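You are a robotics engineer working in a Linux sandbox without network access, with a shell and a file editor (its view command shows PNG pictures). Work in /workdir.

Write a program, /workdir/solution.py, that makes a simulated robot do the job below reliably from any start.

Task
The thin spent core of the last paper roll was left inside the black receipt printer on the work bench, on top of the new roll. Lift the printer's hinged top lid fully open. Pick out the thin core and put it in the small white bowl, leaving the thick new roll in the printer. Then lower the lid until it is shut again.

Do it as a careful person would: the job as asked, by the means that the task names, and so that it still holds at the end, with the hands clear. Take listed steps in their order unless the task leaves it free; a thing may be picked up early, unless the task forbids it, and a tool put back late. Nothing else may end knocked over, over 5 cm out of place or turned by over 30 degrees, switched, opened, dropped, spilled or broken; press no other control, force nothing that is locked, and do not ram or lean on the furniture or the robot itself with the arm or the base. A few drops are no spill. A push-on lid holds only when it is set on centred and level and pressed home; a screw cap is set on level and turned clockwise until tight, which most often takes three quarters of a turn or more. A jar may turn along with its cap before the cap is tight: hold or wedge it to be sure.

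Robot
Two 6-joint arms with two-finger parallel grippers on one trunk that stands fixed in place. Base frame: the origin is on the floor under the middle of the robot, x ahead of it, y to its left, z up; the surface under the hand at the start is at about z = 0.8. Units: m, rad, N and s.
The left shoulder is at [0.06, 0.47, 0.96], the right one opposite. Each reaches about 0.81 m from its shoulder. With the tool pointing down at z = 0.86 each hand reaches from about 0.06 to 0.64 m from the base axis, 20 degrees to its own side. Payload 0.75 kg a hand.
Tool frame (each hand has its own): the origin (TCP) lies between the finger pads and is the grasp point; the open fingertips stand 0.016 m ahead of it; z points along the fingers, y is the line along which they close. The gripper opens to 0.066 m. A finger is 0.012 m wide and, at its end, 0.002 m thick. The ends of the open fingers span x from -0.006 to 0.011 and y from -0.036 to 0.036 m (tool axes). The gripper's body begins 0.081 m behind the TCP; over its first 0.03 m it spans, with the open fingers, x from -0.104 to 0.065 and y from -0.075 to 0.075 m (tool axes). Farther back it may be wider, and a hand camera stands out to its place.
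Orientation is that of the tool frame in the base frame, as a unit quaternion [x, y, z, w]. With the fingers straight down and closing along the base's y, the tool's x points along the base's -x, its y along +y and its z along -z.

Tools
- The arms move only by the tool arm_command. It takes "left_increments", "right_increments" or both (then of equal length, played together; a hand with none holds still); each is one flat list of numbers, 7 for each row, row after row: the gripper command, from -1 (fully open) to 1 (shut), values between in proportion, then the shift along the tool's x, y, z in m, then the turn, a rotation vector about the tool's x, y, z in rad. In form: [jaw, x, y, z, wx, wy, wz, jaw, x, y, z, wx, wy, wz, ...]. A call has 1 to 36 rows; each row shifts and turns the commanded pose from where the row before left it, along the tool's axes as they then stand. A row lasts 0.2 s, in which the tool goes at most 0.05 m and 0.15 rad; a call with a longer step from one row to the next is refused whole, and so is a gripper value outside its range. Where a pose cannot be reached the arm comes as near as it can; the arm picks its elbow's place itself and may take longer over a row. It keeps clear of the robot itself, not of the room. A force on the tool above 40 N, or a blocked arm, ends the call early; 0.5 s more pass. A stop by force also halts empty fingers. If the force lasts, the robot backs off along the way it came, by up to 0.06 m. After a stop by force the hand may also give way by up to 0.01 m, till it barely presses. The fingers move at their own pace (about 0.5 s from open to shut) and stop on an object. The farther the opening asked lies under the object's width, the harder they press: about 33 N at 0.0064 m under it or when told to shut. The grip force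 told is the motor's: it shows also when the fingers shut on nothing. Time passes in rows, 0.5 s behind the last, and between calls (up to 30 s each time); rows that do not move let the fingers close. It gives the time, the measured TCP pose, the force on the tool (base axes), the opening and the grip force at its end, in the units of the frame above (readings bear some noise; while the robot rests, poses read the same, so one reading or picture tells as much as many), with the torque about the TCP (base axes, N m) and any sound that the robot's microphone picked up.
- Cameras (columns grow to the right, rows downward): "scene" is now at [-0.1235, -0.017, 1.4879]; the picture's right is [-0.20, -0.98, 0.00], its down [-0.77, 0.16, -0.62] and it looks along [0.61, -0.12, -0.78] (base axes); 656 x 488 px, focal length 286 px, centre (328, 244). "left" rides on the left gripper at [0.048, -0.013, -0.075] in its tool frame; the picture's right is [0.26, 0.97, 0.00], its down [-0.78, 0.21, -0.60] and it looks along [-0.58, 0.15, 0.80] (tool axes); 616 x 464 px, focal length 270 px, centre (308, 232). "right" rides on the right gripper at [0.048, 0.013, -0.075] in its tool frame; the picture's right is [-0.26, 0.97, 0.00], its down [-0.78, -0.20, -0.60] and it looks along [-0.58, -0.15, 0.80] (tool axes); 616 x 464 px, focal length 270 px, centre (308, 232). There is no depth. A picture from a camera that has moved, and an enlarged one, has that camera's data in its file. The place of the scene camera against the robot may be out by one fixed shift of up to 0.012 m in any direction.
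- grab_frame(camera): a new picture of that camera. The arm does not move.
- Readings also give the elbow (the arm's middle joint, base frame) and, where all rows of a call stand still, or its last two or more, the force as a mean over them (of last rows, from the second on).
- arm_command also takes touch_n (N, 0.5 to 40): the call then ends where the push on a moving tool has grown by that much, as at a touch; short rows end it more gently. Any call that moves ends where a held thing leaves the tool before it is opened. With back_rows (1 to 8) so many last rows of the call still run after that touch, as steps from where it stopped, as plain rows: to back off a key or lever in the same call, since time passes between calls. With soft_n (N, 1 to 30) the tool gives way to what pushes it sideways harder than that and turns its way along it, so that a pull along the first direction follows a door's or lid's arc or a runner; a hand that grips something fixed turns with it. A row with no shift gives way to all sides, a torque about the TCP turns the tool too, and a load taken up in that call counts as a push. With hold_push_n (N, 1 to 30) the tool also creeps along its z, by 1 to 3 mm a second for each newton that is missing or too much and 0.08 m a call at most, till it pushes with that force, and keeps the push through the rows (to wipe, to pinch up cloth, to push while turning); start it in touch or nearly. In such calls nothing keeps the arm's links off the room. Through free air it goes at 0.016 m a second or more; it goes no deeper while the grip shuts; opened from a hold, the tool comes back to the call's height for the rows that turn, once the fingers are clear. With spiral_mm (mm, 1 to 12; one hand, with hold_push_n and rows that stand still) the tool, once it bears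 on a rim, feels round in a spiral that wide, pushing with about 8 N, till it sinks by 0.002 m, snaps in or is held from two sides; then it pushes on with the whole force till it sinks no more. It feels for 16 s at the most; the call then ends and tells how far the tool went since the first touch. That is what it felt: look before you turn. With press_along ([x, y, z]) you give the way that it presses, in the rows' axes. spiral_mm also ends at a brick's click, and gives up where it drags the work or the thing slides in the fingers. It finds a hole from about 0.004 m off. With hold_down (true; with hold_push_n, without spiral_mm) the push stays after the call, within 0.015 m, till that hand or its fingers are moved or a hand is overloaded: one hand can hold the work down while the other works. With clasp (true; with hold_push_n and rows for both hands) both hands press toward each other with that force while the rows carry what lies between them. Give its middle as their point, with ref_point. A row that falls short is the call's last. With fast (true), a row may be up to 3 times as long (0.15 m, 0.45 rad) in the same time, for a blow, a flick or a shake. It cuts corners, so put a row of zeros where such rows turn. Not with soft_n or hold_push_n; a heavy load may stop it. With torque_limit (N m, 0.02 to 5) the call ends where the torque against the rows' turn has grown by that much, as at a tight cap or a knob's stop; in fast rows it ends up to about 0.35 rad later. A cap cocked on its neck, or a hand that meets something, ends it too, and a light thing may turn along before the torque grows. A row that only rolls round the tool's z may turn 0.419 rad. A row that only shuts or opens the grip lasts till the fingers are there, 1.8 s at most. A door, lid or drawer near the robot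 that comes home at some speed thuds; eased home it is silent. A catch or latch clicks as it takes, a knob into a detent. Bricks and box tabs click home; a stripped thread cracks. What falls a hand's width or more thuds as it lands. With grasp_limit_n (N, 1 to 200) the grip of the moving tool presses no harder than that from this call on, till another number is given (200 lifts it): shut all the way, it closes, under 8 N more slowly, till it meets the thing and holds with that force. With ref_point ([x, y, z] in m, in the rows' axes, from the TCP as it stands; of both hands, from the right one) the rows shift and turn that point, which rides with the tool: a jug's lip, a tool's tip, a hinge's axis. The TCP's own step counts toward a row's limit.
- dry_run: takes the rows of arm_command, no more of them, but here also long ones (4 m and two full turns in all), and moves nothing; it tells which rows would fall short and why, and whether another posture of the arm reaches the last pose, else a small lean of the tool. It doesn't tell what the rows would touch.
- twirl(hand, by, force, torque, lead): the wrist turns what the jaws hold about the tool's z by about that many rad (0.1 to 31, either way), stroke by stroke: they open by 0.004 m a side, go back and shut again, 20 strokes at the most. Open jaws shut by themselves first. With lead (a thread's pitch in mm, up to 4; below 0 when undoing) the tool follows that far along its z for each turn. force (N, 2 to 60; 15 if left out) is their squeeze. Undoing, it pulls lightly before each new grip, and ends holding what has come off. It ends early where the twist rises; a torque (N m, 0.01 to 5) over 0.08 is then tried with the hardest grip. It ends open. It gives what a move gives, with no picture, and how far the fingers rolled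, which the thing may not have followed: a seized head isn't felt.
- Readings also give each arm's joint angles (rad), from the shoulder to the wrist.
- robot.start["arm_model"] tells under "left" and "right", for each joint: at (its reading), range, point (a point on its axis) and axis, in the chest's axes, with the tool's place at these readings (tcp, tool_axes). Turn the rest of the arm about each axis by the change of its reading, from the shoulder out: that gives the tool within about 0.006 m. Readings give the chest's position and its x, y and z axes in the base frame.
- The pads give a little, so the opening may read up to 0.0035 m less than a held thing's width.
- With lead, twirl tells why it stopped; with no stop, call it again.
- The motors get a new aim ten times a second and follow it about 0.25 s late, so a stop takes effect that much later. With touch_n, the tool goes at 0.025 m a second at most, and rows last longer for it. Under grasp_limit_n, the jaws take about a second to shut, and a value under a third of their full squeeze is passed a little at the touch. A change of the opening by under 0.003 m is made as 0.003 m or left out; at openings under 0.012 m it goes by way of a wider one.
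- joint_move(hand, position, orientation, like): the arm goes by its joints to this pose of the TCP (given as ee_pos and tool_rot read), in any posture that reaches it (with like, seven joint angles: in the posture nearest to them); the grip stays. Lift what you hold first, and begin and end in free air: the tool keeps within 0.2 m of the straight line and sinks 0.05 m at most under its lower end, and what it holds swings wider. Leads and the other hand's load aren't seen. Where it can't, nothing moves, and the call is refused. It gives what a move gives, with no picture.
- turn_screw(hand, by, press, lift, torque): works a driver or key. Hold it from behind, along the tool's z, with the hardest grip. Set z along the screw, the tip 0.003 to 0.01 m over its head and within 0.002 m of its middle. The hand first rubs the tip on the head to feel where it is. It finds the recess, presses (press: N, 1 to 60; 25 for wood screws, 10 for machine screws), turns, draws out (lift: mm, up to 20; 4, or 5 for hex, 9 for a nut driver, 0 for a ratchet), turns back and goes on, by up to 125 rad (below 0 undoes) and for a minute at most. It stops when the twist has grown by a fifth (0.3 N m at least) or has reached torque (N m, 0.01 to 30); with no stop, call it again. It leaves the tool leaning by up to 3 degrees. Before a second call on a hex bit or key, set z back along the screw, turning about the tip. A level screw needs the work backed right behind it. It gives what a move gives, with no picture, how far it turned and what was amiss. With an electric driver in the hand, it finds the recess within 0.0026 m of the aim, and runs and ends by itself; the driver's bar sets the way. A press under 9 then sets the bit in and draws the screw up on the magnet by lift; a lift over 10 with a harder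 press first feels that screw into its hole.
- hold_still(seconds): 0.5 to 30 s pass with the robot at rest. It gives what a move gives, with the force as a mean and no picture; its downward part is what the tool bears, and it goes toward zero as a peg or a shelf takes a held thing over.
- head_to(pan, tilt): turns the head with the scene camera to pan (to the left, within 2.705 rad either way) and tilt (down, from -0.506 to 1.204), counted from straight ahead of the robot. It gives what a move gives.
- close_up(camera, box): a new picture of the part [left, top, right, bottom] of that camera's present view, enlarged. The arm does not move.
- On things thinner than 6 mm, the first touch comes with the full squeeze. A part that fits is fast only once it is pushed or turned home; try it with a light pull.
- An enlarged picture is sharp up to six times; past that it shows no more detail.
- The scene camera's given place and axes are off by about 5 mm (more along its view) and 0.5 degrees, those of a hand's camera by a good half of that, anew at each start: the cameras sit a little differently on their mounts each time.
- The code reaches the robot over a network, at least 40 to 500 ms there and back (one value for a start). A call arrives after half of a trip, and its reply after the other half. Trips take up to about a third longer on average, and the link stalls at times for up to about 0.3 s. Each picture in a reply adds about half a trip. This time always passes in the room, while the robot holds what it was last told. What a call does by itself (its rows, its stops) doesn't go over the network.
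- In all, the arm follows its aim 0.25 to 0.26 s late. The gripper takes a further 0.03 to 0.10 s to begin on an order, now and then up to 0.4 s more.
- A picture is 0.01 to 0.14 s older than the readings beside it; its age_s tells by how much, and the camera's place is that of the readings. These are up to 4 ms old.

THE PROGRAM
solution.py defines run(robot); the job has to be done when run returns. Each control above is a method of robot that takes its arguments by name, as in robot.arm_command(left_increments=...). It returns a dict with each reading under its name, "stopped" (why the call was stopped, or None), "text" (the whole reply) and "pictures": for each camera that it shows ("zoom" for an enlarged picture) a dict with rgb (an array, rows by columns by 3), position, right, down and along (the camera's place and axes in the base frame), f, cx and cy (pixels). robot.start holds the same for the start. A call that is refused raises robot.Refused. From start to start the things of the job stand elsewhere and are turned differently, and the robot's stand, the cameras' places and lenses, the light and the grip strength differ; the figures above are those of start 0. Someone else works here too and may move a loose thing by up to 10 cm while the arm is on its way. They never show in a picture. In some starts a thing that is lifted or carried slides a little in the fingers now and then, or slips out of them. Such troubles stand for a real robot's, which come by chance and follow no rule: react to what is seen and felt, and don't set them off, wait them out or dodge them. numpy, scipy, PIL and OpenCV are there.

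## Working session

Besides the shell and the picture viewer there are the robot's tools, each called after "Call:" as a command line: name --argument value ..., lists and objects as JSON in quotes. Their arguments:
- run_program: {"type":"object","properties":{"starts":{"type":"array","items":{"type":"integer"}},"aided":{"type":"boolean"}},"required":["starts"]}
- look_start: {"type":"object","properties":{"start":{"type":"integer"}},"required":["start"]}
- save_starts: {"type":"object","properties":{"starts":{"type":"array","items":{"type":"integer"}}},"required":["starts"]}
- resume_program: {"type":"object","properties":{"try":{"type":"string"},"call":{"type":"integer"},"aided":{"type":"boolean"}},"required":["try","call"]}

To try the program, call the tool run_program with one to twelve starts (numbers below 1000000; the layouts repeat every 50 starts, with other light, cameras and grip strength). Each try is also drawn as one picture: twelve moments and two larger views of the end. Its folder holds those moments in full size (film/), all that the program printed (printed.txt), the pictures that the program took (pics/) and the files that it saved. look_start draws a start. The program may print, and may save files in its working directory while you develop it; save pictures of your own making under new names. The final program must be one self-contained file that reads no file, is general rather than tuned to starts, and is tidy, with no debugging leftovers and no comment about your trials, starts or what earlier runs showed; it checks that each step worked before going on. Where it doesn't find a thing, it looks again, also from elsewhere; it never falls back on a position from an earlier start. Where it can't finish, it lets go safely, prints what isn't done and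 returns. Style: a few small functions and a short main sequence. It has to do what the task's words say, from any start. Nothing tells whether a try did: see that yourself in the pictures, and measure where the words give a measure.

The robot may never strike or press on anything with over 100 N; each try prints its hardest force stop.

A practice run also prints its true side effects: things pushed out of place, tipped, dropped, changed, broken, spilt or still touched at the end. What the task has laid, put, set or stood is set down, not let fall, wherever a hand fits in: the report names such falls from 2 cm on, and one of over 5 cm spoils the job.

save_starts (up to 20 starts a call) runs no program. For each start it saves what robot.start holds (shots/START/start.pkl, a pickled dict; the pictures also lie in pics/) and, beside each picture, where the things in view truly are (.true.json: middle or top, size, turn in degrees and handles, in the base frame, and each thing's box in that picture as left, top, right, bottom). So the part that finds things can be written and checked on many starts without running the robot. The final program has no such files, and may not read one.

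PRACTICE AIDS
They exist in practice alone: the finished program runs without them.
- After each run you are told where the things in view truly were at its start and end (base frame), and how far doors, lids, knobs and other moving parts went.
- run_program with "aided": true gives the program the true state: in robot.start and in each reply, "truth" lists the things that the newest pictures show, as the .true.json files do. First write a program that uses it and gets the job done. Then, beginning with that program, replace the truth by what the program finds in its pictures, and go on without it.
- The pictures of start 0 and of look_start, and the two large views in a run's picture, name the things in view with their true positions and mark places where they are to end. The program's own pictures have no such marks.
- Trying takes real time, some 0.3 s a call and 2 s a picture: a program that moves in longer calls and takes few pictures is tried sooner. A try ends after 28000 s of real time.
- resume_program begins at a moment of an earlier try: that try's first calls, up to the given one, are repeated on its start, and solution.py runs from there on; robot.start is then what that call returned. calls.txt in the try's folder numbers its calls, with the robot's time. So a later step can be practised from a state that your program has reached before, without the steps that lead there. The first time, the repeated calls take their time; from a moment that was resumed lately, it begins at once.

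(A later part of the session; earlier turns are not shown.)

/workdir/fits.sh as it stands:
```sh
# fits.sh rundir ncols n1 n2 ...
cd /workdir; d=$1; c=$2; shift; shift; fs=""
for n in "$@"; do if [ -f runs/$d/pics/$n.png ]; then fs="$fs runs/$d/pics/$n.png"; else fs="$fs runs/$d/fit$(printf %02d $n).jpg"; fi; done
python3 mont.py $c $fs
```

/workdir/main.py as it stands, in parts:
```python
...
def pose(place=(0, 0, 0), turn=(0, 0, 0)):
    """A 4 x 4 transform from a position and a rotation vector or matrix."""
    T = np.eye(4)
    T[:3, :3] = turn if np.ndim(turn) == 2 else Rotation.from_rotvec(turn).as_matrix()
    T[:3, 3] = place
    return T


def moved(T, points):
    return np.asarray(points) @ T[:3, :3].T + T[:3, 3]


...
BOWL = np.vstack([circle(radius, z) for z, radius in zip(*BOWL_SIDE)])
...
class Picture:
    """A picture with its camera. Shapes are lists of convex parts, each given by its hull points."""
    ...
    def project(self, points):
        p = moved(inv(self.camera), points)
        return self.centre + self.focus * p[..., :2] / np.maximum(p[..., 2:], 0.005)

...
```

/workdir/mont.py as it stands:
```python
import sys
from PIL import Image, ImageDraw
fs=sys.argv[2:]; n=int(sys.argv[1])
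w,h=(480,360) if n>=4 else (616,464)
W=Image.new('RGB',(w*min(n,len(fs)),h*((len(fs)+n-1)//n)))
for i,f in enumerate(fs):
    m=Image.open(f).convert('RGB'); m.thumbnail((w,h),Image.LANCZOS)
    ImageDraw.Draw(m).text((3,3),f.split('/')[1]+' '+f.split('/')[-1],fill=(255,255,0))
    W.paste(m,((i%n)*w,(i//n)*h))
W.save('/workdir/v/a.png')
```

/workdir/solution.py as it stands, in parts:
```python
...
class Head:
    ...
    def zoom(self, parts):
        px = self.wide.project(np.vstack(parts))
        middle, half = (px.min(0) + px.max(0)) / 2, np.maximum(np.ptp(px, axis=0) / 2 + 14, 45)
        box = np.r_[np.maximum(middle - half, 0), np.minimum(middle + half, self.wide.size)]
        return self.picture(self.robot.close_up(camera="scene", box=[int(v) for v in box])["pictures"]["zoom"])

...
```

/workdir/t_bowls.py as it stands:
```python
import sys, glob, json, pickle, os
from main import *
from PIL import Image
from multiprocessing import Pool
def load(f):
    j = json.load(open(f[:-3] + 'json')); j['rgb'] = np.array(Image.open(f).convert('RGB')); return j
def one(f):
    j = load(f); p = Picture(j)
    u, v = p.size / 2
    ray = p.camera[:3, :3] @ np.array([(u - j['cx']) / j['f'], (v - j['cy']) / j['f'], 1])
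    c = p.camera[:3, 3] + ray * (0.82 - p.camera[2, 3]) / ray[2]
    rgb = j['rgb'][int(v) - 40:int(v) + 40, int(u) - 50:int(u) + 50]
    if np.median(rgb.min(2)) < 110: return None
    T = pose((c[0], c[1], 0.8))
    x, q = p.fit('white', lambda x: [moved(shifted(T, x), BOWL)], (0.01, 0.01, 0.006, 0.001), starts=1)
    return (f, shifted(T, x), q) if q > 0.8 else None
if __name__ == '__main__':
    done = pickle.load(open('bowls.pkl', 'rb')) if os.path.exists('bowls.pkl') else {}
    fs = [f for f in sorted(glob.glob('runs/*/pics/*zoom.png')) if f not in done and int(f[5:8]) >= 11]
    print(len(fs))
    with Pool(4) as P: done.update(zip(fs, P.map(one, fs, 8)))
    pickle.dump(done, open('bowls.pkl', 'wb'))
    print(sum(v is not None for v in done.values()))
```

Call:
run_program --starts '[500,503,507,510,513,517,522,528,531,535,542,549]'

```text
start 500: the program ran to its end; ended at 159 s after 116 calls; force stops 0; side effects: none; picture: runs/047_start500/film.png
truly, at the start (base frame, m): receipt printer paper lid middle [0.474, 0.1, 0.912], turned to -0.0 degrees (shut 0.0, open 95.0); spent roll core middle [0.4, 0.1, 0.94], turned -90.0 degrees; small bowl middle [0.399, -0.086, 0.821], turned -53.0 degrees; receipt printer middle [0.45, 0.1, 0.861], turned -90.0 degrees; leather strap middle [0.515, -0.6, 0.802], turned -92.0 degrees; corded bracelet middle [0.55, -0.39, 0.808], turned -90.0 degrees; ribbon bracelet middle [0.525, 0.34, 0.811], turned -90.0 degrees
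truly, at the end (base frame, m): receipt printer paper lid middle [0.474, 0.1, 0.912], turned to -0.0 degrees (shut 0.0, open 95.0); spent roll core middle [0.401, -0.084, 0.828], turned -93.0 degrees; small bowl middle [0.399, -0.086, 0.821], turned -53.0 degrees; ribbon bracelet middle [0.525, 0.34, 0.811], turned -90.0 degrees; sponge middle [0.55, 0.5, 0.816]; corded bracelet middle [0.55, -0.39, 0.808], turned -90.0 degrees; leather strap middle [0.515, -0.6, 0.802], turned -92.0 degrees; leather strap middle [0.57, -0.58, 0.802], turned -90.0 degrees; receipt printer middle [0.451, 0.1, 0.861], turned -90.0 degrees; box lid middle [0.642, 0.31, 0.832], turned -86.0 degrees; till roll middle [0.466, 0.104, 0.846], turned -90.0 degrees; leather key fob middle [0.55, -0.209, 0.803], turned -90.0 degrees
truly, parts that move: receipt printer paper lid turns from 0 (shut) to 95 (open) degrees: -0 at the start, -0 to 95 on the way, -0 at the end; press ram slides from 0 (shut) to 30 (open) mm: 0 at the start, 0 to 0 on the way, 0 at the end; brown fob rivet slides from 0 (shut) to 3 (open) mm: 0 at the start, 0 to 0 on the way, 0 at the end; brown fob key ring turns from -120 (shut) to 120 (open) degrees: -0.1 at the start, -0.1 to -0.1 on the way, -0.1 at the end; teal fob rivet slides from 0 (shut) to 3 (open) mm: 0 at the start, 0 to 0 on the way, 0 at the end; teal fob key ring turns from -120 (shut) to 120 (open) degrees: -0.1 at the start, -0.1 to -0.1 on the way, -0.1 at the end
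Done: the core is in the bowl and the lid is shut.

start 503: the program ran to its end; ended at 279 s after 157 calls; force stops 0; side effects: none; picture: runs/047_start503/film.png
truly, at the start (base frame, m): receipt printer paper lid middle [0.524, 0.15, 0.912], turned to -0.0 degrees (shut 0.0, open 95.0); spent roll core middle [0.45, 0.15, 0.94], turned -90.0 degrees; small bowl middle [0.479, -0.206, 0.821], turned -154.0 degrees; receipt printer middle [0.5, 0.15, 0.861], turned -90.0 degrees
truly, at the end (base frame, m): receipt printer paper lid middle [0.526, 0.149, 0.912], turned to -0.0 degrees (shut 0.0, open 95.0); spent roll core middle [0.478, -0.205, 0.828], turned 91.0 degrees; small bowl middle [0.479, -0.206, 0.821], turned -154.0 degrees; ribbon bracelet middle [0.575, 0.39, 0.811], turned -90.0 degrees; leather strap middle [0.565, -0.55, 0.802], turned -92.0 degrees; receipt printer middle [0.502, 0.149, 0.861], turned -90.0 degrees; sponge middle [0.6, 0.55, 0.816]; corded bracelet middle [0.6, -0.34, 0.808], turned -90.0 degrees
truly, parts that move: receipt printer paper lid turns from 0 (shut) to 95 (open) degrees: -0 at the start, -0 to 95 on the way, -0 at the end; tag drawer slides from 0 (shut) to 320 (open) mm: 0 at the start, 0 to 0 on the way, 0 at the end; brown fob key ring turns from -120 (shut) to 120 (open) degrees: -0.1 at the start, -0.1 to -0.1 on the way, -0.1 at the end; teal fob key ring turns from -120 (shut) to 120 (open) degrees: -0.1 at the start, -0.1 to -0.1 on the way, -0.1 at the end; strap drawer slides from 0 (shut) to 320 (open) mm: 0 at the start, 0 to 0 on the way, 0 at the end; brown fob rivet slides from 0 (shut) to 3 (open) mm: 0 at the start, 0 to 0 on the way, 0 at the end; teal fob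 rivet slides from 0 (shut) to 3 (open) mm: 0 at the start, 0 to 0 on the way, 0 at the end; tool drawer slides from 0 (shut) to 320 (open) mm: 0 at the start, 0 to 0 on the way, 0 at the end
Done: the core is in the bowl and the lid is shut.

start 507: the program ran to its end; ended at 203 s after 123 calls; force stops 0; side effects: none; picture: runs/047_start507/film.png
truly, at the start (base frame, m): receipt printer paper lid middle [0.474, 0.15, 0.912], turned to -0.0 degrees (shut 0.0, open 95.0); spent roll core middle [0.4, 0.15, 0.94], turned -90.0 degrees; small bowl middle [0.392, -0.156, 0.821], turned -177.0 degrees; receipt printer middle [0.45, 0.15, 0.861], turned -90.0 degrees; leather strap middle [0.515, -0.55, 0.802], turned -92.0 degrees; receipt printer cord middle [0.59, 0.126, 0.836]; corded bracelet middle [0.55, -0.34, 0.808], turned -90.0 degrees; leather strap middle [0.57, -0.53, 0.802], turned -90.0 degrees
truly, at the end (base frame, m): receipt printer paper lid middle [0.474, 0.15, 0.912], turned to -0.0 degrees (shut 0.0, open 95.0); spent roll core middle [0.392, -0.157, 0.828], turned -87.0 degrees; small bowl middle [0.392, -0.156, 0.821], turned -177.0 degrees; ribbon bracelet middle [0.525, 0.39, 0.811], turned -90.0 degrees; sponge middle [0.55, 0.55, 0.816]; leather strap middle [0.515, -0.55, 0.802], turned -92.0 degrees; corded bracelet middle [0.55, -0.34, 0.808], turned -90.0 degrees; receipt printer middle [0.45, 0.15, 0.861], turned -90.0 degrees; leather strap middle [0.57, -0.53, 0.802], turned -90.0 degrees
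truly, parts that move: receipt printer paper lid turns from 0 (shut) to 95 (open) degrees: -0 at the start, -0 to 95 on the way, -0 at the end; tool drawer slides from 0 (shut) to 320 (open) mm: 0 at the start, 0 to 0 on the way, 0 at the end; burnisher switch turns from 0 (shut) to 60 (open) degrees: 0 at the start, 0 to 0 on the way, 0 at the end; burnishing wheel turns from 0 (shut) to 360 (open) degrees: -0 at the start, -0 to -0 on the way, -0 at the end; press ram slides from 0 (shut) to 30 (open) mm: 0 at the start, 0 to 0 on the way, 0 at the end; brown fob rivet slides from 0 (shut) to 3 (open) mm: 0 at the start, 0 to 0 on the way, 0 at the end; brown fob key ring turns from -120 (shut) to 120 (open) degrees: -0.1 at the start, -0.1 to -0.1 on the way, -0.1 at the end; teal fob rivet slides from 0 (shut) to 3 (open) mm: 0 at the start, 0 to 0 on the way, 0 at the end
Done: the core is in the bowl and the lid is shut.

start 510: the program ran to its end; ended at 197 s after 118 calls; force stops 0; side effects: none; picture: runs/047_start510/film.png
truly, at the start (base frame, m): receipt printer paper lid middle [0.474, 0.1, 0.912], turned to -0.0 degrees (shut 0.0, open 95.0); spent roll core middle [0.4, 0.1, 0.94], turned -90.0 degrees; small bowl middle [0.361, -0.207, 0.821], turned 164.0 degrees; receipt printer middle [0.45, 0.1, 0.861], turned -90.0 degrees; care card middle [0.535, -0.072, 0.801], turned -90.0 degrees
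truly, at the end (base frame, m): receipt printer paper lid middle [0.481, 0.106, 0.912], turned to -0.0 degrees (shut 0.0, open 95.0); spent roll core middle [0.362, -0.206, 0.828], turned -90.0 degrees; small bowl middle [0.361, -0.207, 0.821], turned 164.0 degrees; ribbon bracelet middle [0.525, 0.34, 0.811], turned -90.0 degrees; corded bracelet middle [0.55, -0.39, 0.808], turned -90.0 degrees; sponge middle [0.55, 0.5, 0.816]; leather strap middle [0.515, -0.6, 0.802], turned -92.0 degrees; leather strap middle [0.57, -0.58, 0.802], turned -90.0 degrees; receipt printer middle [0.457, 0.108, 0.861], turned -95.0 degrees; press lever middle [0.749, -0.414, 1.098], turned to -0.0 degrees (shut 0.0, open 63.0); leather key fob middle [0.55, -0.21, 0.803], turned -90.0 degrees; ribbon bracelet middle [0.625, -0.3, 0.812], turned -90.0 degrees; brown fob rivet middle [0.55, -0.195, 0.81], slid to 0.0 (shut 0.0, open 0.003)
truly, parts that move: receipt printer paper lid turns from 0 (shut) to 95 (open) degrees: -0 at the start, -0 to 95 on the way, -0 at the end; tool drawer slides from 0 (shut) to 320 (open) mm: 0 at the start, 0 to 0 on the way, 0 at the end; burnisher switch turns from 0 (shut) to 60 (open) degrees: 0 at the start, 0 to 0 on the way, 0 at the end; burnishing wheel turns from 0 (shut) to 360 (open) degrees: -0 at the start, -0 to -0 on the way, -0 at the end; press ram slides from 0 (shut) to 30 (open) mm: 0 at the start, 0 to 0 on the way, 0 at the end; brown fob rivet slides from 0 (shut) to 3 (open) mm: 0 at the start, 0 to 0 on the way, 0 at the end; brown fob key ring turns from -120 (shut) to 120 (open) degrees: -0.1 at the start, -0.1 to -0.1 on the way, -0.1 at the end; teal fob rivet slides from 0 (shut) to 3 (open) mm: 0 at the start, 0 to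 0 on the way, 0 at the end
Done: the core is in the bowl and the lid is shut.

start 513: the program ran to its end; ended at 166 s after 116 calls; force stops 0; side effects: none; picture: runs/047_start513/film.png
truly, at the start (base frame, m): receipt printer paper lid middle [0.474, 0.1, 0.912], turned to -0.0 degrees (shut 0.0, open 95.0); spent roll core middle [0.4, 0.1, 0.94], turned -90.0 degrees; small bowl middle [0.415, -0.29, 0.821], turned -163.0 degrees; receipt printer middle [0.45, 0.1, 0.861], turned -90.0 degrees; care card middle [0.535, -0.072, 0.801], turned -90.0 degrees
truly, at the end (base frame, m): receipt printer paper lid middle [0.474, 0.099, 0.912], turned to -0.0 degrees (shut 0.0, open 95.0); spent roll core middle [0.414, -0.289, 0.828], turned -88.0 degrees; small bowl middle [0.415, -0.29, 0.821], turned -163.0 degrees; ribbon bracelet middle [0.525, 0.34, 0.811], turned -90.0 degrees; sponge middle [0.55, 0.5, 0.816]; corded bracelet middle [0.55, -0.39, 0.808], turned -90.0 degrees; leather strap middle [0.515, -0.6, 0.802], turned -92.0 degrees; leather strap middle [0.57, -0.58, 0.802], turned -90.0 degrees; receipt printer middle [0.451, 0.099, 0.861], turned -90.0 degrees
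truly, parts that move: receipt printer paper lid turns from 0 (shut) to 95 (open) degrees: -0 at the start, -0 to 95 on the way, -0 at the end; tool drawer slides from 0 (shut) to 320 (open) mm: 0 at the start, 0 to 0 on the way, 0 at the end; burnisher switch turns from 0 (shut) to 60 (open) degrees: 0 at the start, 0 to 0 on the way, 0 at the end; burnishing wheel turns from 0 (shut) to 360 (open) degrees: -0 at the start, -0 to -0 on the way, -0 at the end; brown fob rivet slides from 0 (shut) to 3 (open) mm: 0 at the start, 0 to 0 on the way, 0 at the end; brown fob key ring turns from -120 (shut) to 120 (open) degrees: -0.1 at the start, -0.1 to -0.1 on the way, -0.1 at the end; teal fob rivet slides from 0 (shut) to 3 (open) mm: 0 at the start, 0 to 0 on the way, 0 at the end; teal fob key ring turns from -120 (shut) to 120 (open) degrees: -0.1 at the start, -0.1 to -0.1 on the way, -0.1 at the end
Done: the core is in the bowl and the lid is shut.

start 517: the program ran to its end; ended at 161 s after 114 calls; force stops 0; side effects: none; picture: runs/047_start517/film.png
truly, at the start (base frame, m): receipt printer paper lid middle [0.524, 0.1, 0.912], turned to -0.0 degrees (shut 0.0, open 95.0); spent roll core middle [0.45, 0.1, 0.94], turned -90.0 degrees; small bowl middle [0.436, -0.258, 0.821], turned 89.0 degrees; receipt printer middle [0.5, 0.1, 0.861], turned -90.0 degrees
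truly, at the end (base frame, m): receipt printer paper lid middle [0.523, 0.105, 0.912], turned to -0.0 degrees (shut 0.0, open 95.0); spent roll core middle [0.437, -0.26, 0.828], turned -90.0 degrees; small bowl middle [0.436, -0.258, 0.821], turned 89.0 degrees; ribbon bracelet middle [0.575, 0.34, 0.811], turned -90.0 degrees; sponge middle [0.6, 0.5, 0.816]; corded bracelet middle [0.6, -0.39, 0.808], turned -90.0 degrees; leather strap middle [0.565, -0.6, 0.802], turned -92.0 degrees
truly, parts that move: receipt printer paper lid turns from 0 (shut) to 95 (open) degrees: -0 at the start, -0 to 95 on the way, -0 at the end; tag drawer slides from 0 (shut) to 320 (open) mm: 0 at the start, 0 to 0 on the way, 0 at the end; strap drawer slides from 0 (shut) to 320 (open) mm: 0 at the start, 0 to 0 on the way, 0 at the end; tool drawer slides from 0 (shut) to 320 (open) mm: 0 at the start, 0 to 0 on the way, 0 at the end; burnisher switch turns from 0 (shut) to 60 (open) degrees: 0 at the start, 0 to 0 on the way, 0 at the end; burnishing wheel turns from 0 (shut) to 360 (open) degrees: -0 at the start, -0 to -0 on the way, -0 at the end; press ram slides from 0 (shut) to 30 (open) mm: 0 at the start, 0 to 0 on the way, 0 at the end; brown fob rivet slides from 0 (shut) to 3 (open) mm: 0 at the start, 0 to 0 on the way, 0 at the end
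Done: the core is in the bowl and the lid is shut.

start 522: the program ran to its end; ended at 258 s after 152 calls; force stops 0; side effects: none; picture: runs/047_start522/film.png
truly, at the start (base frame, m): receipt printer paper lid middle [0.524, 0.15, 0.912], turned to -0.0 degrees (shut 0.0, open 95.0); spent roll core middle [0.45, 0.15, 0.94], turned -90.0 degrees; small bowl middle [0.353, -0.008, 0.821], turned 21.0 degrees; receipt printer middle [0.5, 0.15, 0.861], turned -90.0 degrees; leather strap middle [0.565, -0.55, 0.802], turned -92.0 degrees
truly, at the end (base frame, m): receipt printer paper lid middle [0.528, 0.155, 0.912], turned to -0.0 degrees (shut 0.0, open 95.0); spent roll core middle [0.346, -0.096, 0.828], turned -89.0 degrees; small bowl middle [0.346, -0.097, 0.821], turned 21.0 degrees; ribbon bracelet middle [0.575, 0.39, 0.811], turned -90.0 degrees; leather strap middle [0.565, -0.55, 0.802], turned -92.0 degrees; receipt printer middle [0.504, 0.156, 0.861], turned -93.0 degrees; corded bracelet middle [0.6, -0.34, 0.808], turned -90.0 degrees; sponge middle [0.6, 0.55, 0.816]; leather strap middle [0.62, -0.53, 0.802], turned -90.0 degrees
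truly, parts that move: receipt printer paper lid turns from 0 (shut) to 95 (open) degrees: -0 at the start, -0 to 95 on the way, -0 at the end; tag drawer slides from 0 (shut) to 320 (open) mm: 0 at the start, 0 to 0 on the way, 0 at the end; brown fob key ring turns from -120 (shut) to 120 (open) degrees: -0.1 at the start, -0.1 to -0.1 on the way, -0.1 at the end; teal fob key ring turns from -120 (shut) to 120 (open) degrees: -0.1 at the start, -0.1 to -0.1 on the way, -0.1 at the end; strap drawer slides from 0 (shut) to 320 (open) mm: 0 at the start, 0 to 0 on the way, 0 at the end; teal fob rivet slides from 0 (shut) to 3 (open) mm: 0 at the start, 0 to 0 on the way, 0 at the end; brown fob rivet slides from 0 (shut) to 3 (open) mm: 0 at the start, 0 to 0 on the way, 0 at the end
Done: the core is in the bowl and the lid is shut.

start 528: the program ran to its end; ended at 206 s after 152 calls; force stops 0; side effects: none; picture: runs/047_start528/film.png
truly, at the start (base frame, m): receipt printer paper lid middle [0.474, 0.2, 0.912], turned to -0.0 degrees (shut 0.0, open 95.0); spent roll core middle [0.4, 0.2, 0.94], turned -90.0 degrees; small bowl middle [0.383, -0.194, 0.821], turned 64.0 degrees; receipt printer middle [0.45, 0.2, 0.861], turned -90.0 degrees; leather strap middle [0.515, -0.5, 0.802], turned -92.0 degrees; leather strap middle [0.57, -0.48, 0.802], turned -90.0 degrees
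truly, at the end (base frame, m): receipt printer paper lid middle [0.474, 0.199, 0.912], turned to -0.0 degrees (shut 0.0, open 95.0); spent roll core middle [0.383, -0.194, 0.828], turned 90.0 degrees; small bowl middle [0.383, -0.194, 0.821], turned 64.0 degrees; ribbon bracelet middle [0.525, 0.44, 0.811], turned -90.0 degrees; receipt printer middle [0.451, 0.199, 0.861], turned -90.0 degrees; leather strap middle [0.515, -0.5, 0.802], turned -92.0 degrees; sponge middle [0.55, 0.6, 0.816]; leather strap middle [0.57, -0.48, 0.802], turned -90.0 degrees; corded bracelet middle [0.55, -0.29, 0.808], turned -90.0 degrees; box lid middle [0.642, 0.41, 0.832], turned -86.0 degrees; gift box middle [0.642, 0.41, 0.816], turned -86.0 degrees
truly, parts that move: receipt printer paper lid turns from 0 (shut) to 95 (open) degrees: -0 at the start, -0 to 95 on the way, -0 at the end; brown fob key ring turns from -120 (shut) to 120 (open) degrees: -0.1 at the start, -0.1 to -0.1 on the way, -0.1 at the end; teal fob key ring turns from -120 (shut) to 120 (open) degrees: -0.1 at the start, -0.1 to -0.1 on the way, -0.1 at the end; brown fob rivet slides from 0 (shut) to 3 (open) mm: 0 at the start, 0 to 0 on the way, 0 at the end; strap drawer slides from 0 (shut) to 320 (open) mm: 0 at the start, 0 to 0 on the way, 0 at the end; tool drawer slides from 0 (shut) to 320 (open) mm: 0 at the start, 0 to 0 on the way, 0 at the end; burnisher switch turns from 0 (shut) to 60 (open) degrees: 0 at the start, 0 to 0 on the way, 0 at the end; burnishing wheel turns from 0 (shut) to 360 (open) degrees: -0 at the start, -0 to -0 on the way, -0 at the end
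Done: the core is in the bowl and the lid is shut.

start 531: the program ran to its end; ended at 203 s after 122 calls; force stops 0; side effects: none; picture: runs/047_start531/film.png
truly, at the start (base frame, m): receipt printer paper lid middle [0.474, 0.15, 0.912], turned to -0.0 degrees (shut 0.0, open 95.0); spent roll core middle [0.4, 0.15, 0.94], turned -90.0 degrees; small bowl middle [0.361, -0.019, 0.821], turned -20.0 degrees; receipt printer middle [0.45, 0.15, 0.861], turned -90.0 degrees; leather strap middle [0.515, -0.55, 0.802], turned -92.0 degrees
truly, at the end (base frame, m): receipt printer paper lid middle [0.474, 0.152, 0.912], turned to -0.0 degrees (shut 0.0, open 95.0); spent roll core middle [0.36, -0.02, 0.828], turned -88.0 degrees; small bowl middle [0.361, -0.019, 0.821], turned -20.0 degrees; ribbon bracelet middle [0.525, 0.39, 0.811], turned -90.0 degrees; leather strap middle [0.515, -0.55, 0.802], turned -92.0 degrees; sponge middle [0.55, 0.55, 0.816]; corded bracelet middle [0.55, -0.34, 0.808], turned -90.0 degrees; receipt printer middle [0.45, 0.152, 0.861], turned -90.0 degrees; leather strap middle [0.57, -0.53, 0.802], turned -90.0 degrees
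truly, parts that move: receipt printer paper lid turns from 0 (shut) to 95 (open) degrees: -0 at the start, -0 to 95 on the way, -0 at the end; press ram slides from 0 (shut) to 30 (open) mm: 0 at the start, 0 to 0 on the way, 0 at the end; brown fob rivet slides from 0 (shut) to 3 (open) mm: 0 at the start, 0 to 0 on the way, 0 at the end; brown fob key ring turns from -120 (shut) to 120 (open) degrees: -0.1 at the start, -0.1 to -0.1 on the way, -0.1 at the end; teal fob rivet slides from 0 (shut) to 3 (open) mm: 0 at the start, 0 to 0 on the way, 0 at the end; teal fob key ring turns from -120 (shut) to 120 (open) degrees: -0.1 at the start, -0.1 to -0.1 on the way, -0.1 at the end
Done: the core is in the bowl and the lid is shut.

start 535: the program ran to its end; ended at 217 s after 151 calls; force stops 0; side effects: none; picture: runs/047_start535/film.png
truly, at the start (base frame, m): receipt printer paper lid middle [0.474, 0.15, 0.912], turned to -0.0 degrees (shut 0.0, open 95.0); spent roll core middle [0.4, 0.15, 0.94], turned -90.0 degrees; small bowl middle [0.286, -0.102, 0.821], turned -116.0 degrees; receipt printer middle [0.45, 0.15, 0.861], turned -90.0 degrees; ribbon bracelet middle [0.525, 0.39, 0.811], turned -90.0 degrees; leather strap middle [0.515, -0.55, 0.802], turned -92.0 degrees; corded bracelet middle [0.55, -0.34, 0.808], turned -90.0 degrees
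truly, at the end (base frame, m): receipt printer paper lid middle [0.474, 0.149, 0.912], turned to -0.0 degrees (shut 0.0, open 95.0); spent roll core middle [0.286, -0.101, 0.828], turned 90.0 degrees; small bowl middle [0.286, -0.102, 0.821], turned -116.0 degrees; ribbon bracelet middle [0.525, 0.39, 0.811], turned -90.0 degrees; leather strap middle [0.515, -0.55, 0.802], turned -92.0 degrees; sponge middle [0.55, 0.55, 0.816]; corded bracelet middle [0.55, -0.34, 0.808], turned -90.0 degrees; receipt printer middle [0.45, 0.149, 0.861], turned -90.0 degrees; leather strap middle [0.57, -0.53, 0.802], turned -90.0 degrees
truly, parts that move: receipt printer paper lid turns from 0 (shut) to 95 (open) degrees: -0 at the start, -0 to 95 on the way, -0 at the end; brown fob key ring turns from -120 (shut) to 120 (open) degrees: -0.1 at the start, -0.1 to -0.1 on the way, -0.1 at the end; teal fob key ring turns from -120 (shut) to 120 (open) degrees: -0.1 at the start, -0.1 to -0.1 on the way, -0.1 at the end; press ram slides from 0 (shut) to 30 (open) mm: 0 at the start, 0 to 0 on the way, 0 at the end; burnishing wheel turns from 0 (shut) to 360 (open) degrees: -0 at the start, -0 to -0 on the way, -0 at the end
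Done: the core is in the bowl and the lid is shut.

start 542: the program ran to its end; ended at 249 s after 162 calls; force stops 0; side effects: none; picture: runs/047_start542/film.png
truly, at the start (base frame, m): receipt printer paper lid middle [0.474, 0.15, 0.912], turned to -0.0 degrees (shut 0.0, open 95.0); spent roll core middle [0.4, 0.15, 0.94], turned -90.0 degrees; small bowl middle [0.344, -0.189, 0.821], turned 74.0 degrees; receipt printer middle [0.45, 0.15, 0.861], turned -90.0 degrees; leather strap middle [0.515, -0.55, 0.802], turned -92.0 degrees; corded bracelet middle [0.55, -0.34, 0.808], turned -90.0 degrees
truly, at the end (base frame, m): receipt printer paper lid middle [0.476, 0.15, 0.912], turned to -0.0 degrees (shut 0.0, open 95.0); spent roll core middle [0.345, -0.191, 0.828], turned 88.0 degrees; small bowl middle [0.344, -0.189, 0.821], turned 75.0 degrees; ribbon bracelet middle [0.525, 0.39, 0.811], turned -90.0 degrees; leather strap middle [0.515, -0.55, 0.802], turned -92.0 degrees; sponge middle [0.55, 0.55, 0.816]; receipt printer middle [0.452, 0.15, 0.861], turned -90.0 degrees; corded bracelet middle [0.55, -0.34, 0.808], turned -90.0 degrees; leather strap middle [0.57, -0.53, 0.802], turned -90.0 degrees
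truly, parts that move: receipt printer paper lid turns from 0 (shut) to 95 (open) degrees: -0 at the start, -0 to 95 on the way, -0 at the end; brown fob key ring turns from -120 (shut) to 120 (open) degrees: -0.1 at the start, -0.1 to -0.1 on the way, -0.1 at the end; teal fob key ring turns from -120 (shut) to 120 (open) degrees: -0.1 at the start, -0.1 to -0.1 on the way, -0.1 at the end; teal fob rivet slides from 0 (shut) to 3 (open) mm: 0 at the start, 0 to 0 on the way, 0 at the end; tool drawer slides from 0 (shut) to 320 (open) mm: 0 at the start, 0 to 0 on the way, 0 at the end; burnisher switch turns from 0 (shut) to 60 (open) degrees: 0 at the start, 0 to 0 on the way, 0 at the end; burnishing wheel turns from 0 (shut) to 360 (open) degrees: -0 at the start, -0 to -0 on the way, -0 at the end; press ram slides from 0 (shut) to 30 (open) mm: 0 at the start, 0 to 0 on the way, 0 at the end
Done: the core is in the bowl and the lid is shut.

start 549: the program ran to its end; ended at 196 s after 122 calls; force stops 0; side effects: none; picture: runs/047_start549/film.png
truly, at the start (base frame, m): receipt printer paper lid middle [0.474, 0.1, 0.912], turned to -0.0 degrees (shut 0.0, open 95.0); spent roll core middle [0.4, 0.1, 0.94], turned -90.0 degrees; small bowl middle [0.42, -0.263, 0.821], turned -14.0 degrees; receipt printer middle [0.45, 0.1, 0.861], turned -90.0 degrees; ribbon bracelet middle [0.525, 0.34, 0.811], turned -90.0 degrees; care card middle [0.535, -0.072, 0.801], turned -90.0 degrees; receipt printer cord middle [0.59, 0.076, 0.836]
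truly, at the end (base frame, m): receipt printer paper lid middle [0.477, 0.096, 0.912], turned to -0.0 degrees (shut 0.0, open 95.0); spent roll core middle [0.421, -0.262, 0.828], turned -90.0 degrees; small bowl middle [0.42, -0.263, 0.821], turned -14.0 degrees; sponge middle [0.55, 0.5, 0.816]; ribbon bracelet middle [0.525, 0.34, 0.811], turned -90.0 degrees; corded bracelet middle [0.55, -0.39, 0.808], turned -90.0 degrees; leather strap middle [0.515, -0.6, 0.802], turned -92.0 degrees; leather strap middle [0.57, -0.58, 0.802], turned -90.0 degrees
truly, parts that move: receipt printer paper lid turns from 0 (shut) to 95 (open) degrees: -0 at the start, -0 to 94.1 on the way, -0 at the end; tool drawer slides from 0 (shut) to 320 (open) mm: 0 at the start, 0 to 0 on the way, 0 at the end; burnisher switch turns from 0 (shut) to 60 (open) degrees: 0 at the start, 0 to 0 on the way, 0 at the end; burnishing wheel turns from 0 (shut) to 360 (open) degrees: -0 at the start, -0 to -0 on the way, -0 at the end; brown fob rivet slides from 0 (shut) to 3 (open) mm: 0 at the start, 0 to 0 on the way, 0 at the end; brown fob key ring turns from -120 (shut) to 120 (open) degrees: -0.1 at the start, -0.1 to -0.1 on the way, -0.1 at the end; teal fob rivet slides from 0 (shut) to 3 (open) mm: 0 at the start, 0 to 0 on the way, 0 at the end; teal fob key ring turns from -120 (shut) to 120 (open) degrees: -0.1 at the start, -0.1 to -0.1 on the way, -0.1 at the end
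Done: the core is in the bowl and the lid is shut.
```

```bash
cd /workdir; md5sum solution.py; python3 - <<'E'
import glob, json, numpy as np
from t_bowls import *
for f in sorted(glob.glob('runs/047_start522/pics/*zoom.png')):
    r = one(f)
    if r: print(f[-12:], r[1][:3,3].round(3), round(r[2],2))
E
ls runs/047_start522/pics | grep png | tr '\n' ' '
```

```text
8e1eb8146fa17567ae5fb5842f8e22c0  solution.py
011_zoom.png [ 0.337 -0.01   0.805] 0.97
048_zoom.png [ 0.337 -0.01   0.805] 0.97
090_zoom.png [ 0.338 -0.01   0.806] 0.97
091_zoom.png [ 0.337 -0.01   0.807] 0.97
120_zoom.png [ 0.33  -0.1    0.806] 0.97
145_zoom.png [ 0.33  -0.1    0.806] 0.97
146_zoom.png [ 0.33  -0.1    0.806] 0.97
000_left.png 000_right.png 000_scene.png 003_left.png 007_right.png 008_scene.png 009_zoom.png 010_scene.png 011_zoom.png 012_scene.png 013_zoom.png 017_left.png 019_left.png 022_left.png 029_left.png 044_left.png 045_scene.png 046_zoom.png 047_scene.png 048_zoom.png 049_scene.png 051_scene.png 053_scene.png 055_scene.png 057_left.png 061_left.png 064_left.png 086_left.png 087_scene.png 088_zoom.png 089_scene.png 090_zoom.png 091_zoom.png 092_scene.png 093_zoom.png 094_scene.png 095_zoom.png 099_right.png 102_right.png 105_right.png 107_right.png 114_right.png 119_scene.png 120_zoom.png 124_right.png 126_right.png 130_right.png 132_right.png 143_right.png 144_scene.png 145_zoom.png 146_zoom.png 147_scene.png 148_zoom.png 150_left.png 154_left.png 157_left.png 176_left.png 177_scene.png 178_zoom.png 
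```

View /workdir/runs/047_start522/film.png

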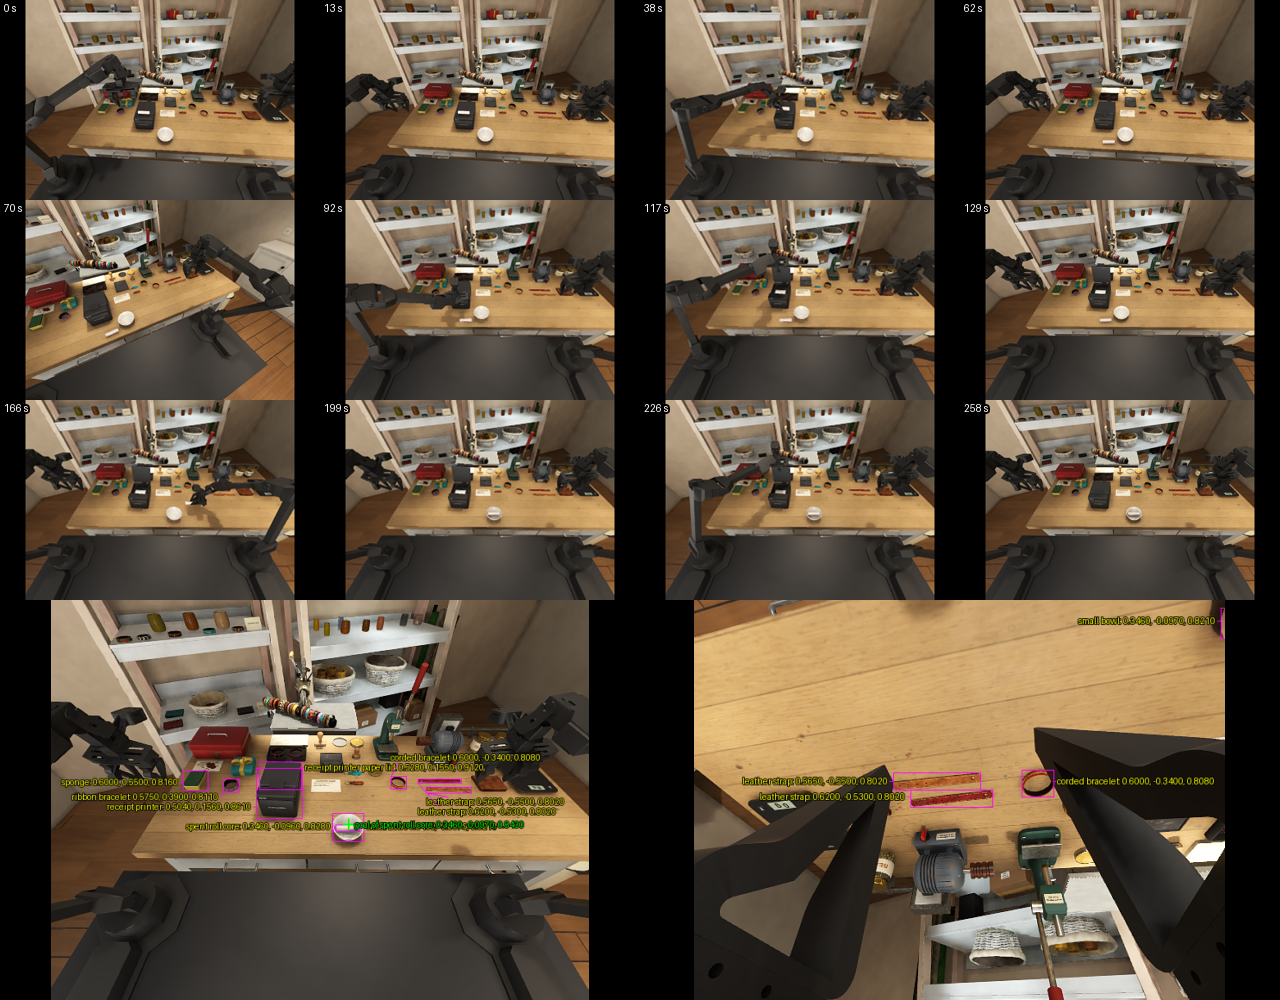

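```bash
cd /workdir && bash fits.sh 047_start522 3 094_scene 099_right 102_right 107_right 114_right 119_scene && python3 - <<'E'
from PIL import Image
im=Image.open('/workdir/v/a.png'); im.resize((im.width*3//4,im.height*3//4),Image.LANCZOS).save('/workdir/v/a.png')
import json
for n in ('099','102','105','107','114'):
    print(n, json.load(open(f'/workdir/runs/047_start522/pics/{n}_right.json'))['position'])
E
sed -n 78,104p runs/047_start522/calls.txt | tr '\n' ';'
```

```text
099 [0.284, -0.0546, 0.9225]
102 [0.2885, -0.051, 0.9239]
105 [0.2893, -0.01, 0.8966]
107 [0.2843, 0.0105, 0.8722]
114 [0.286, 0.0125, 0.8947]
78 127.1 s close_up;79 128.9 s grab_frame;80 130.9 s close_up;81 137.7 s arm_command;82 139.7 s arm_command;83 140.0 s grab_frame;84 142.1 s arm_command;85 143.5 s arm_command;86 143.9 s grab_frame;87 146.3 s arm_command;88 146.6 s grab_frame;89 149.2 s arm_command;90 149.5 s grab_frame;91 151.9 s arm_command;92 154.8 s arm_command;93 155.8 s arm_command;94 158.1 s arm_command;95 159.2 s arm_command;96 159.6 s grab_frame;97 160.9 s arm_command;98 166.1 s arm_command;99 167.2 s arm_command;100 167.6 s grab_frame;101 168.3 s close_up;102 169.7 s arm_command;103 172.7 s arm_command;104 173.7 s arm_command;
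```

View /workdir/v/a.png

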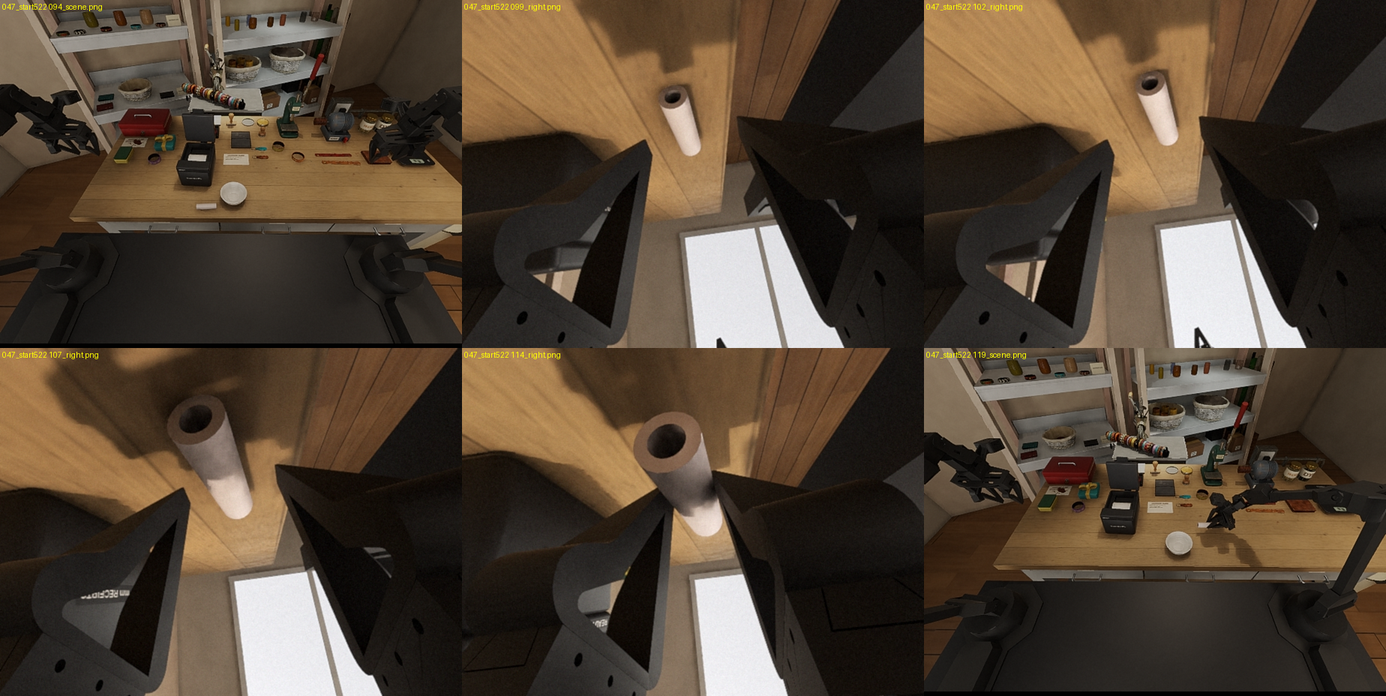

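```bash
cd /workdir && python3 - <<'E'
from t_bowls import *
j=load('runs/047_start522/pics/099_right.png'); p=Picture(j); im=j['rgb'][:,:,::-1].copy()
for pts,c in ((moved(pose((.353,-.008,.8)),BOWL),(0,0,255)),(moved(pose((.346,-.097,.8)),BOWL),(0,255,0))):
    cv2.polylines(im,[cv2.convexHull(np.int32(p.project(pts).clip(-4000,4000)))],True,c,2)
cv2.imwrite('v/a.png',im)
E
```

```text
(no output)
```

View /workdir/v/a.png

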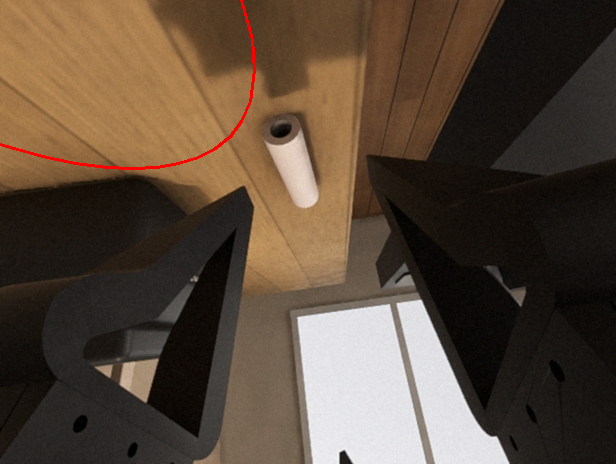

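```bash
cd /workdir; md5sum solution.py
```

```text
8e1eb8146fa17567ae5fb5842f8e22c0  solution.py
```

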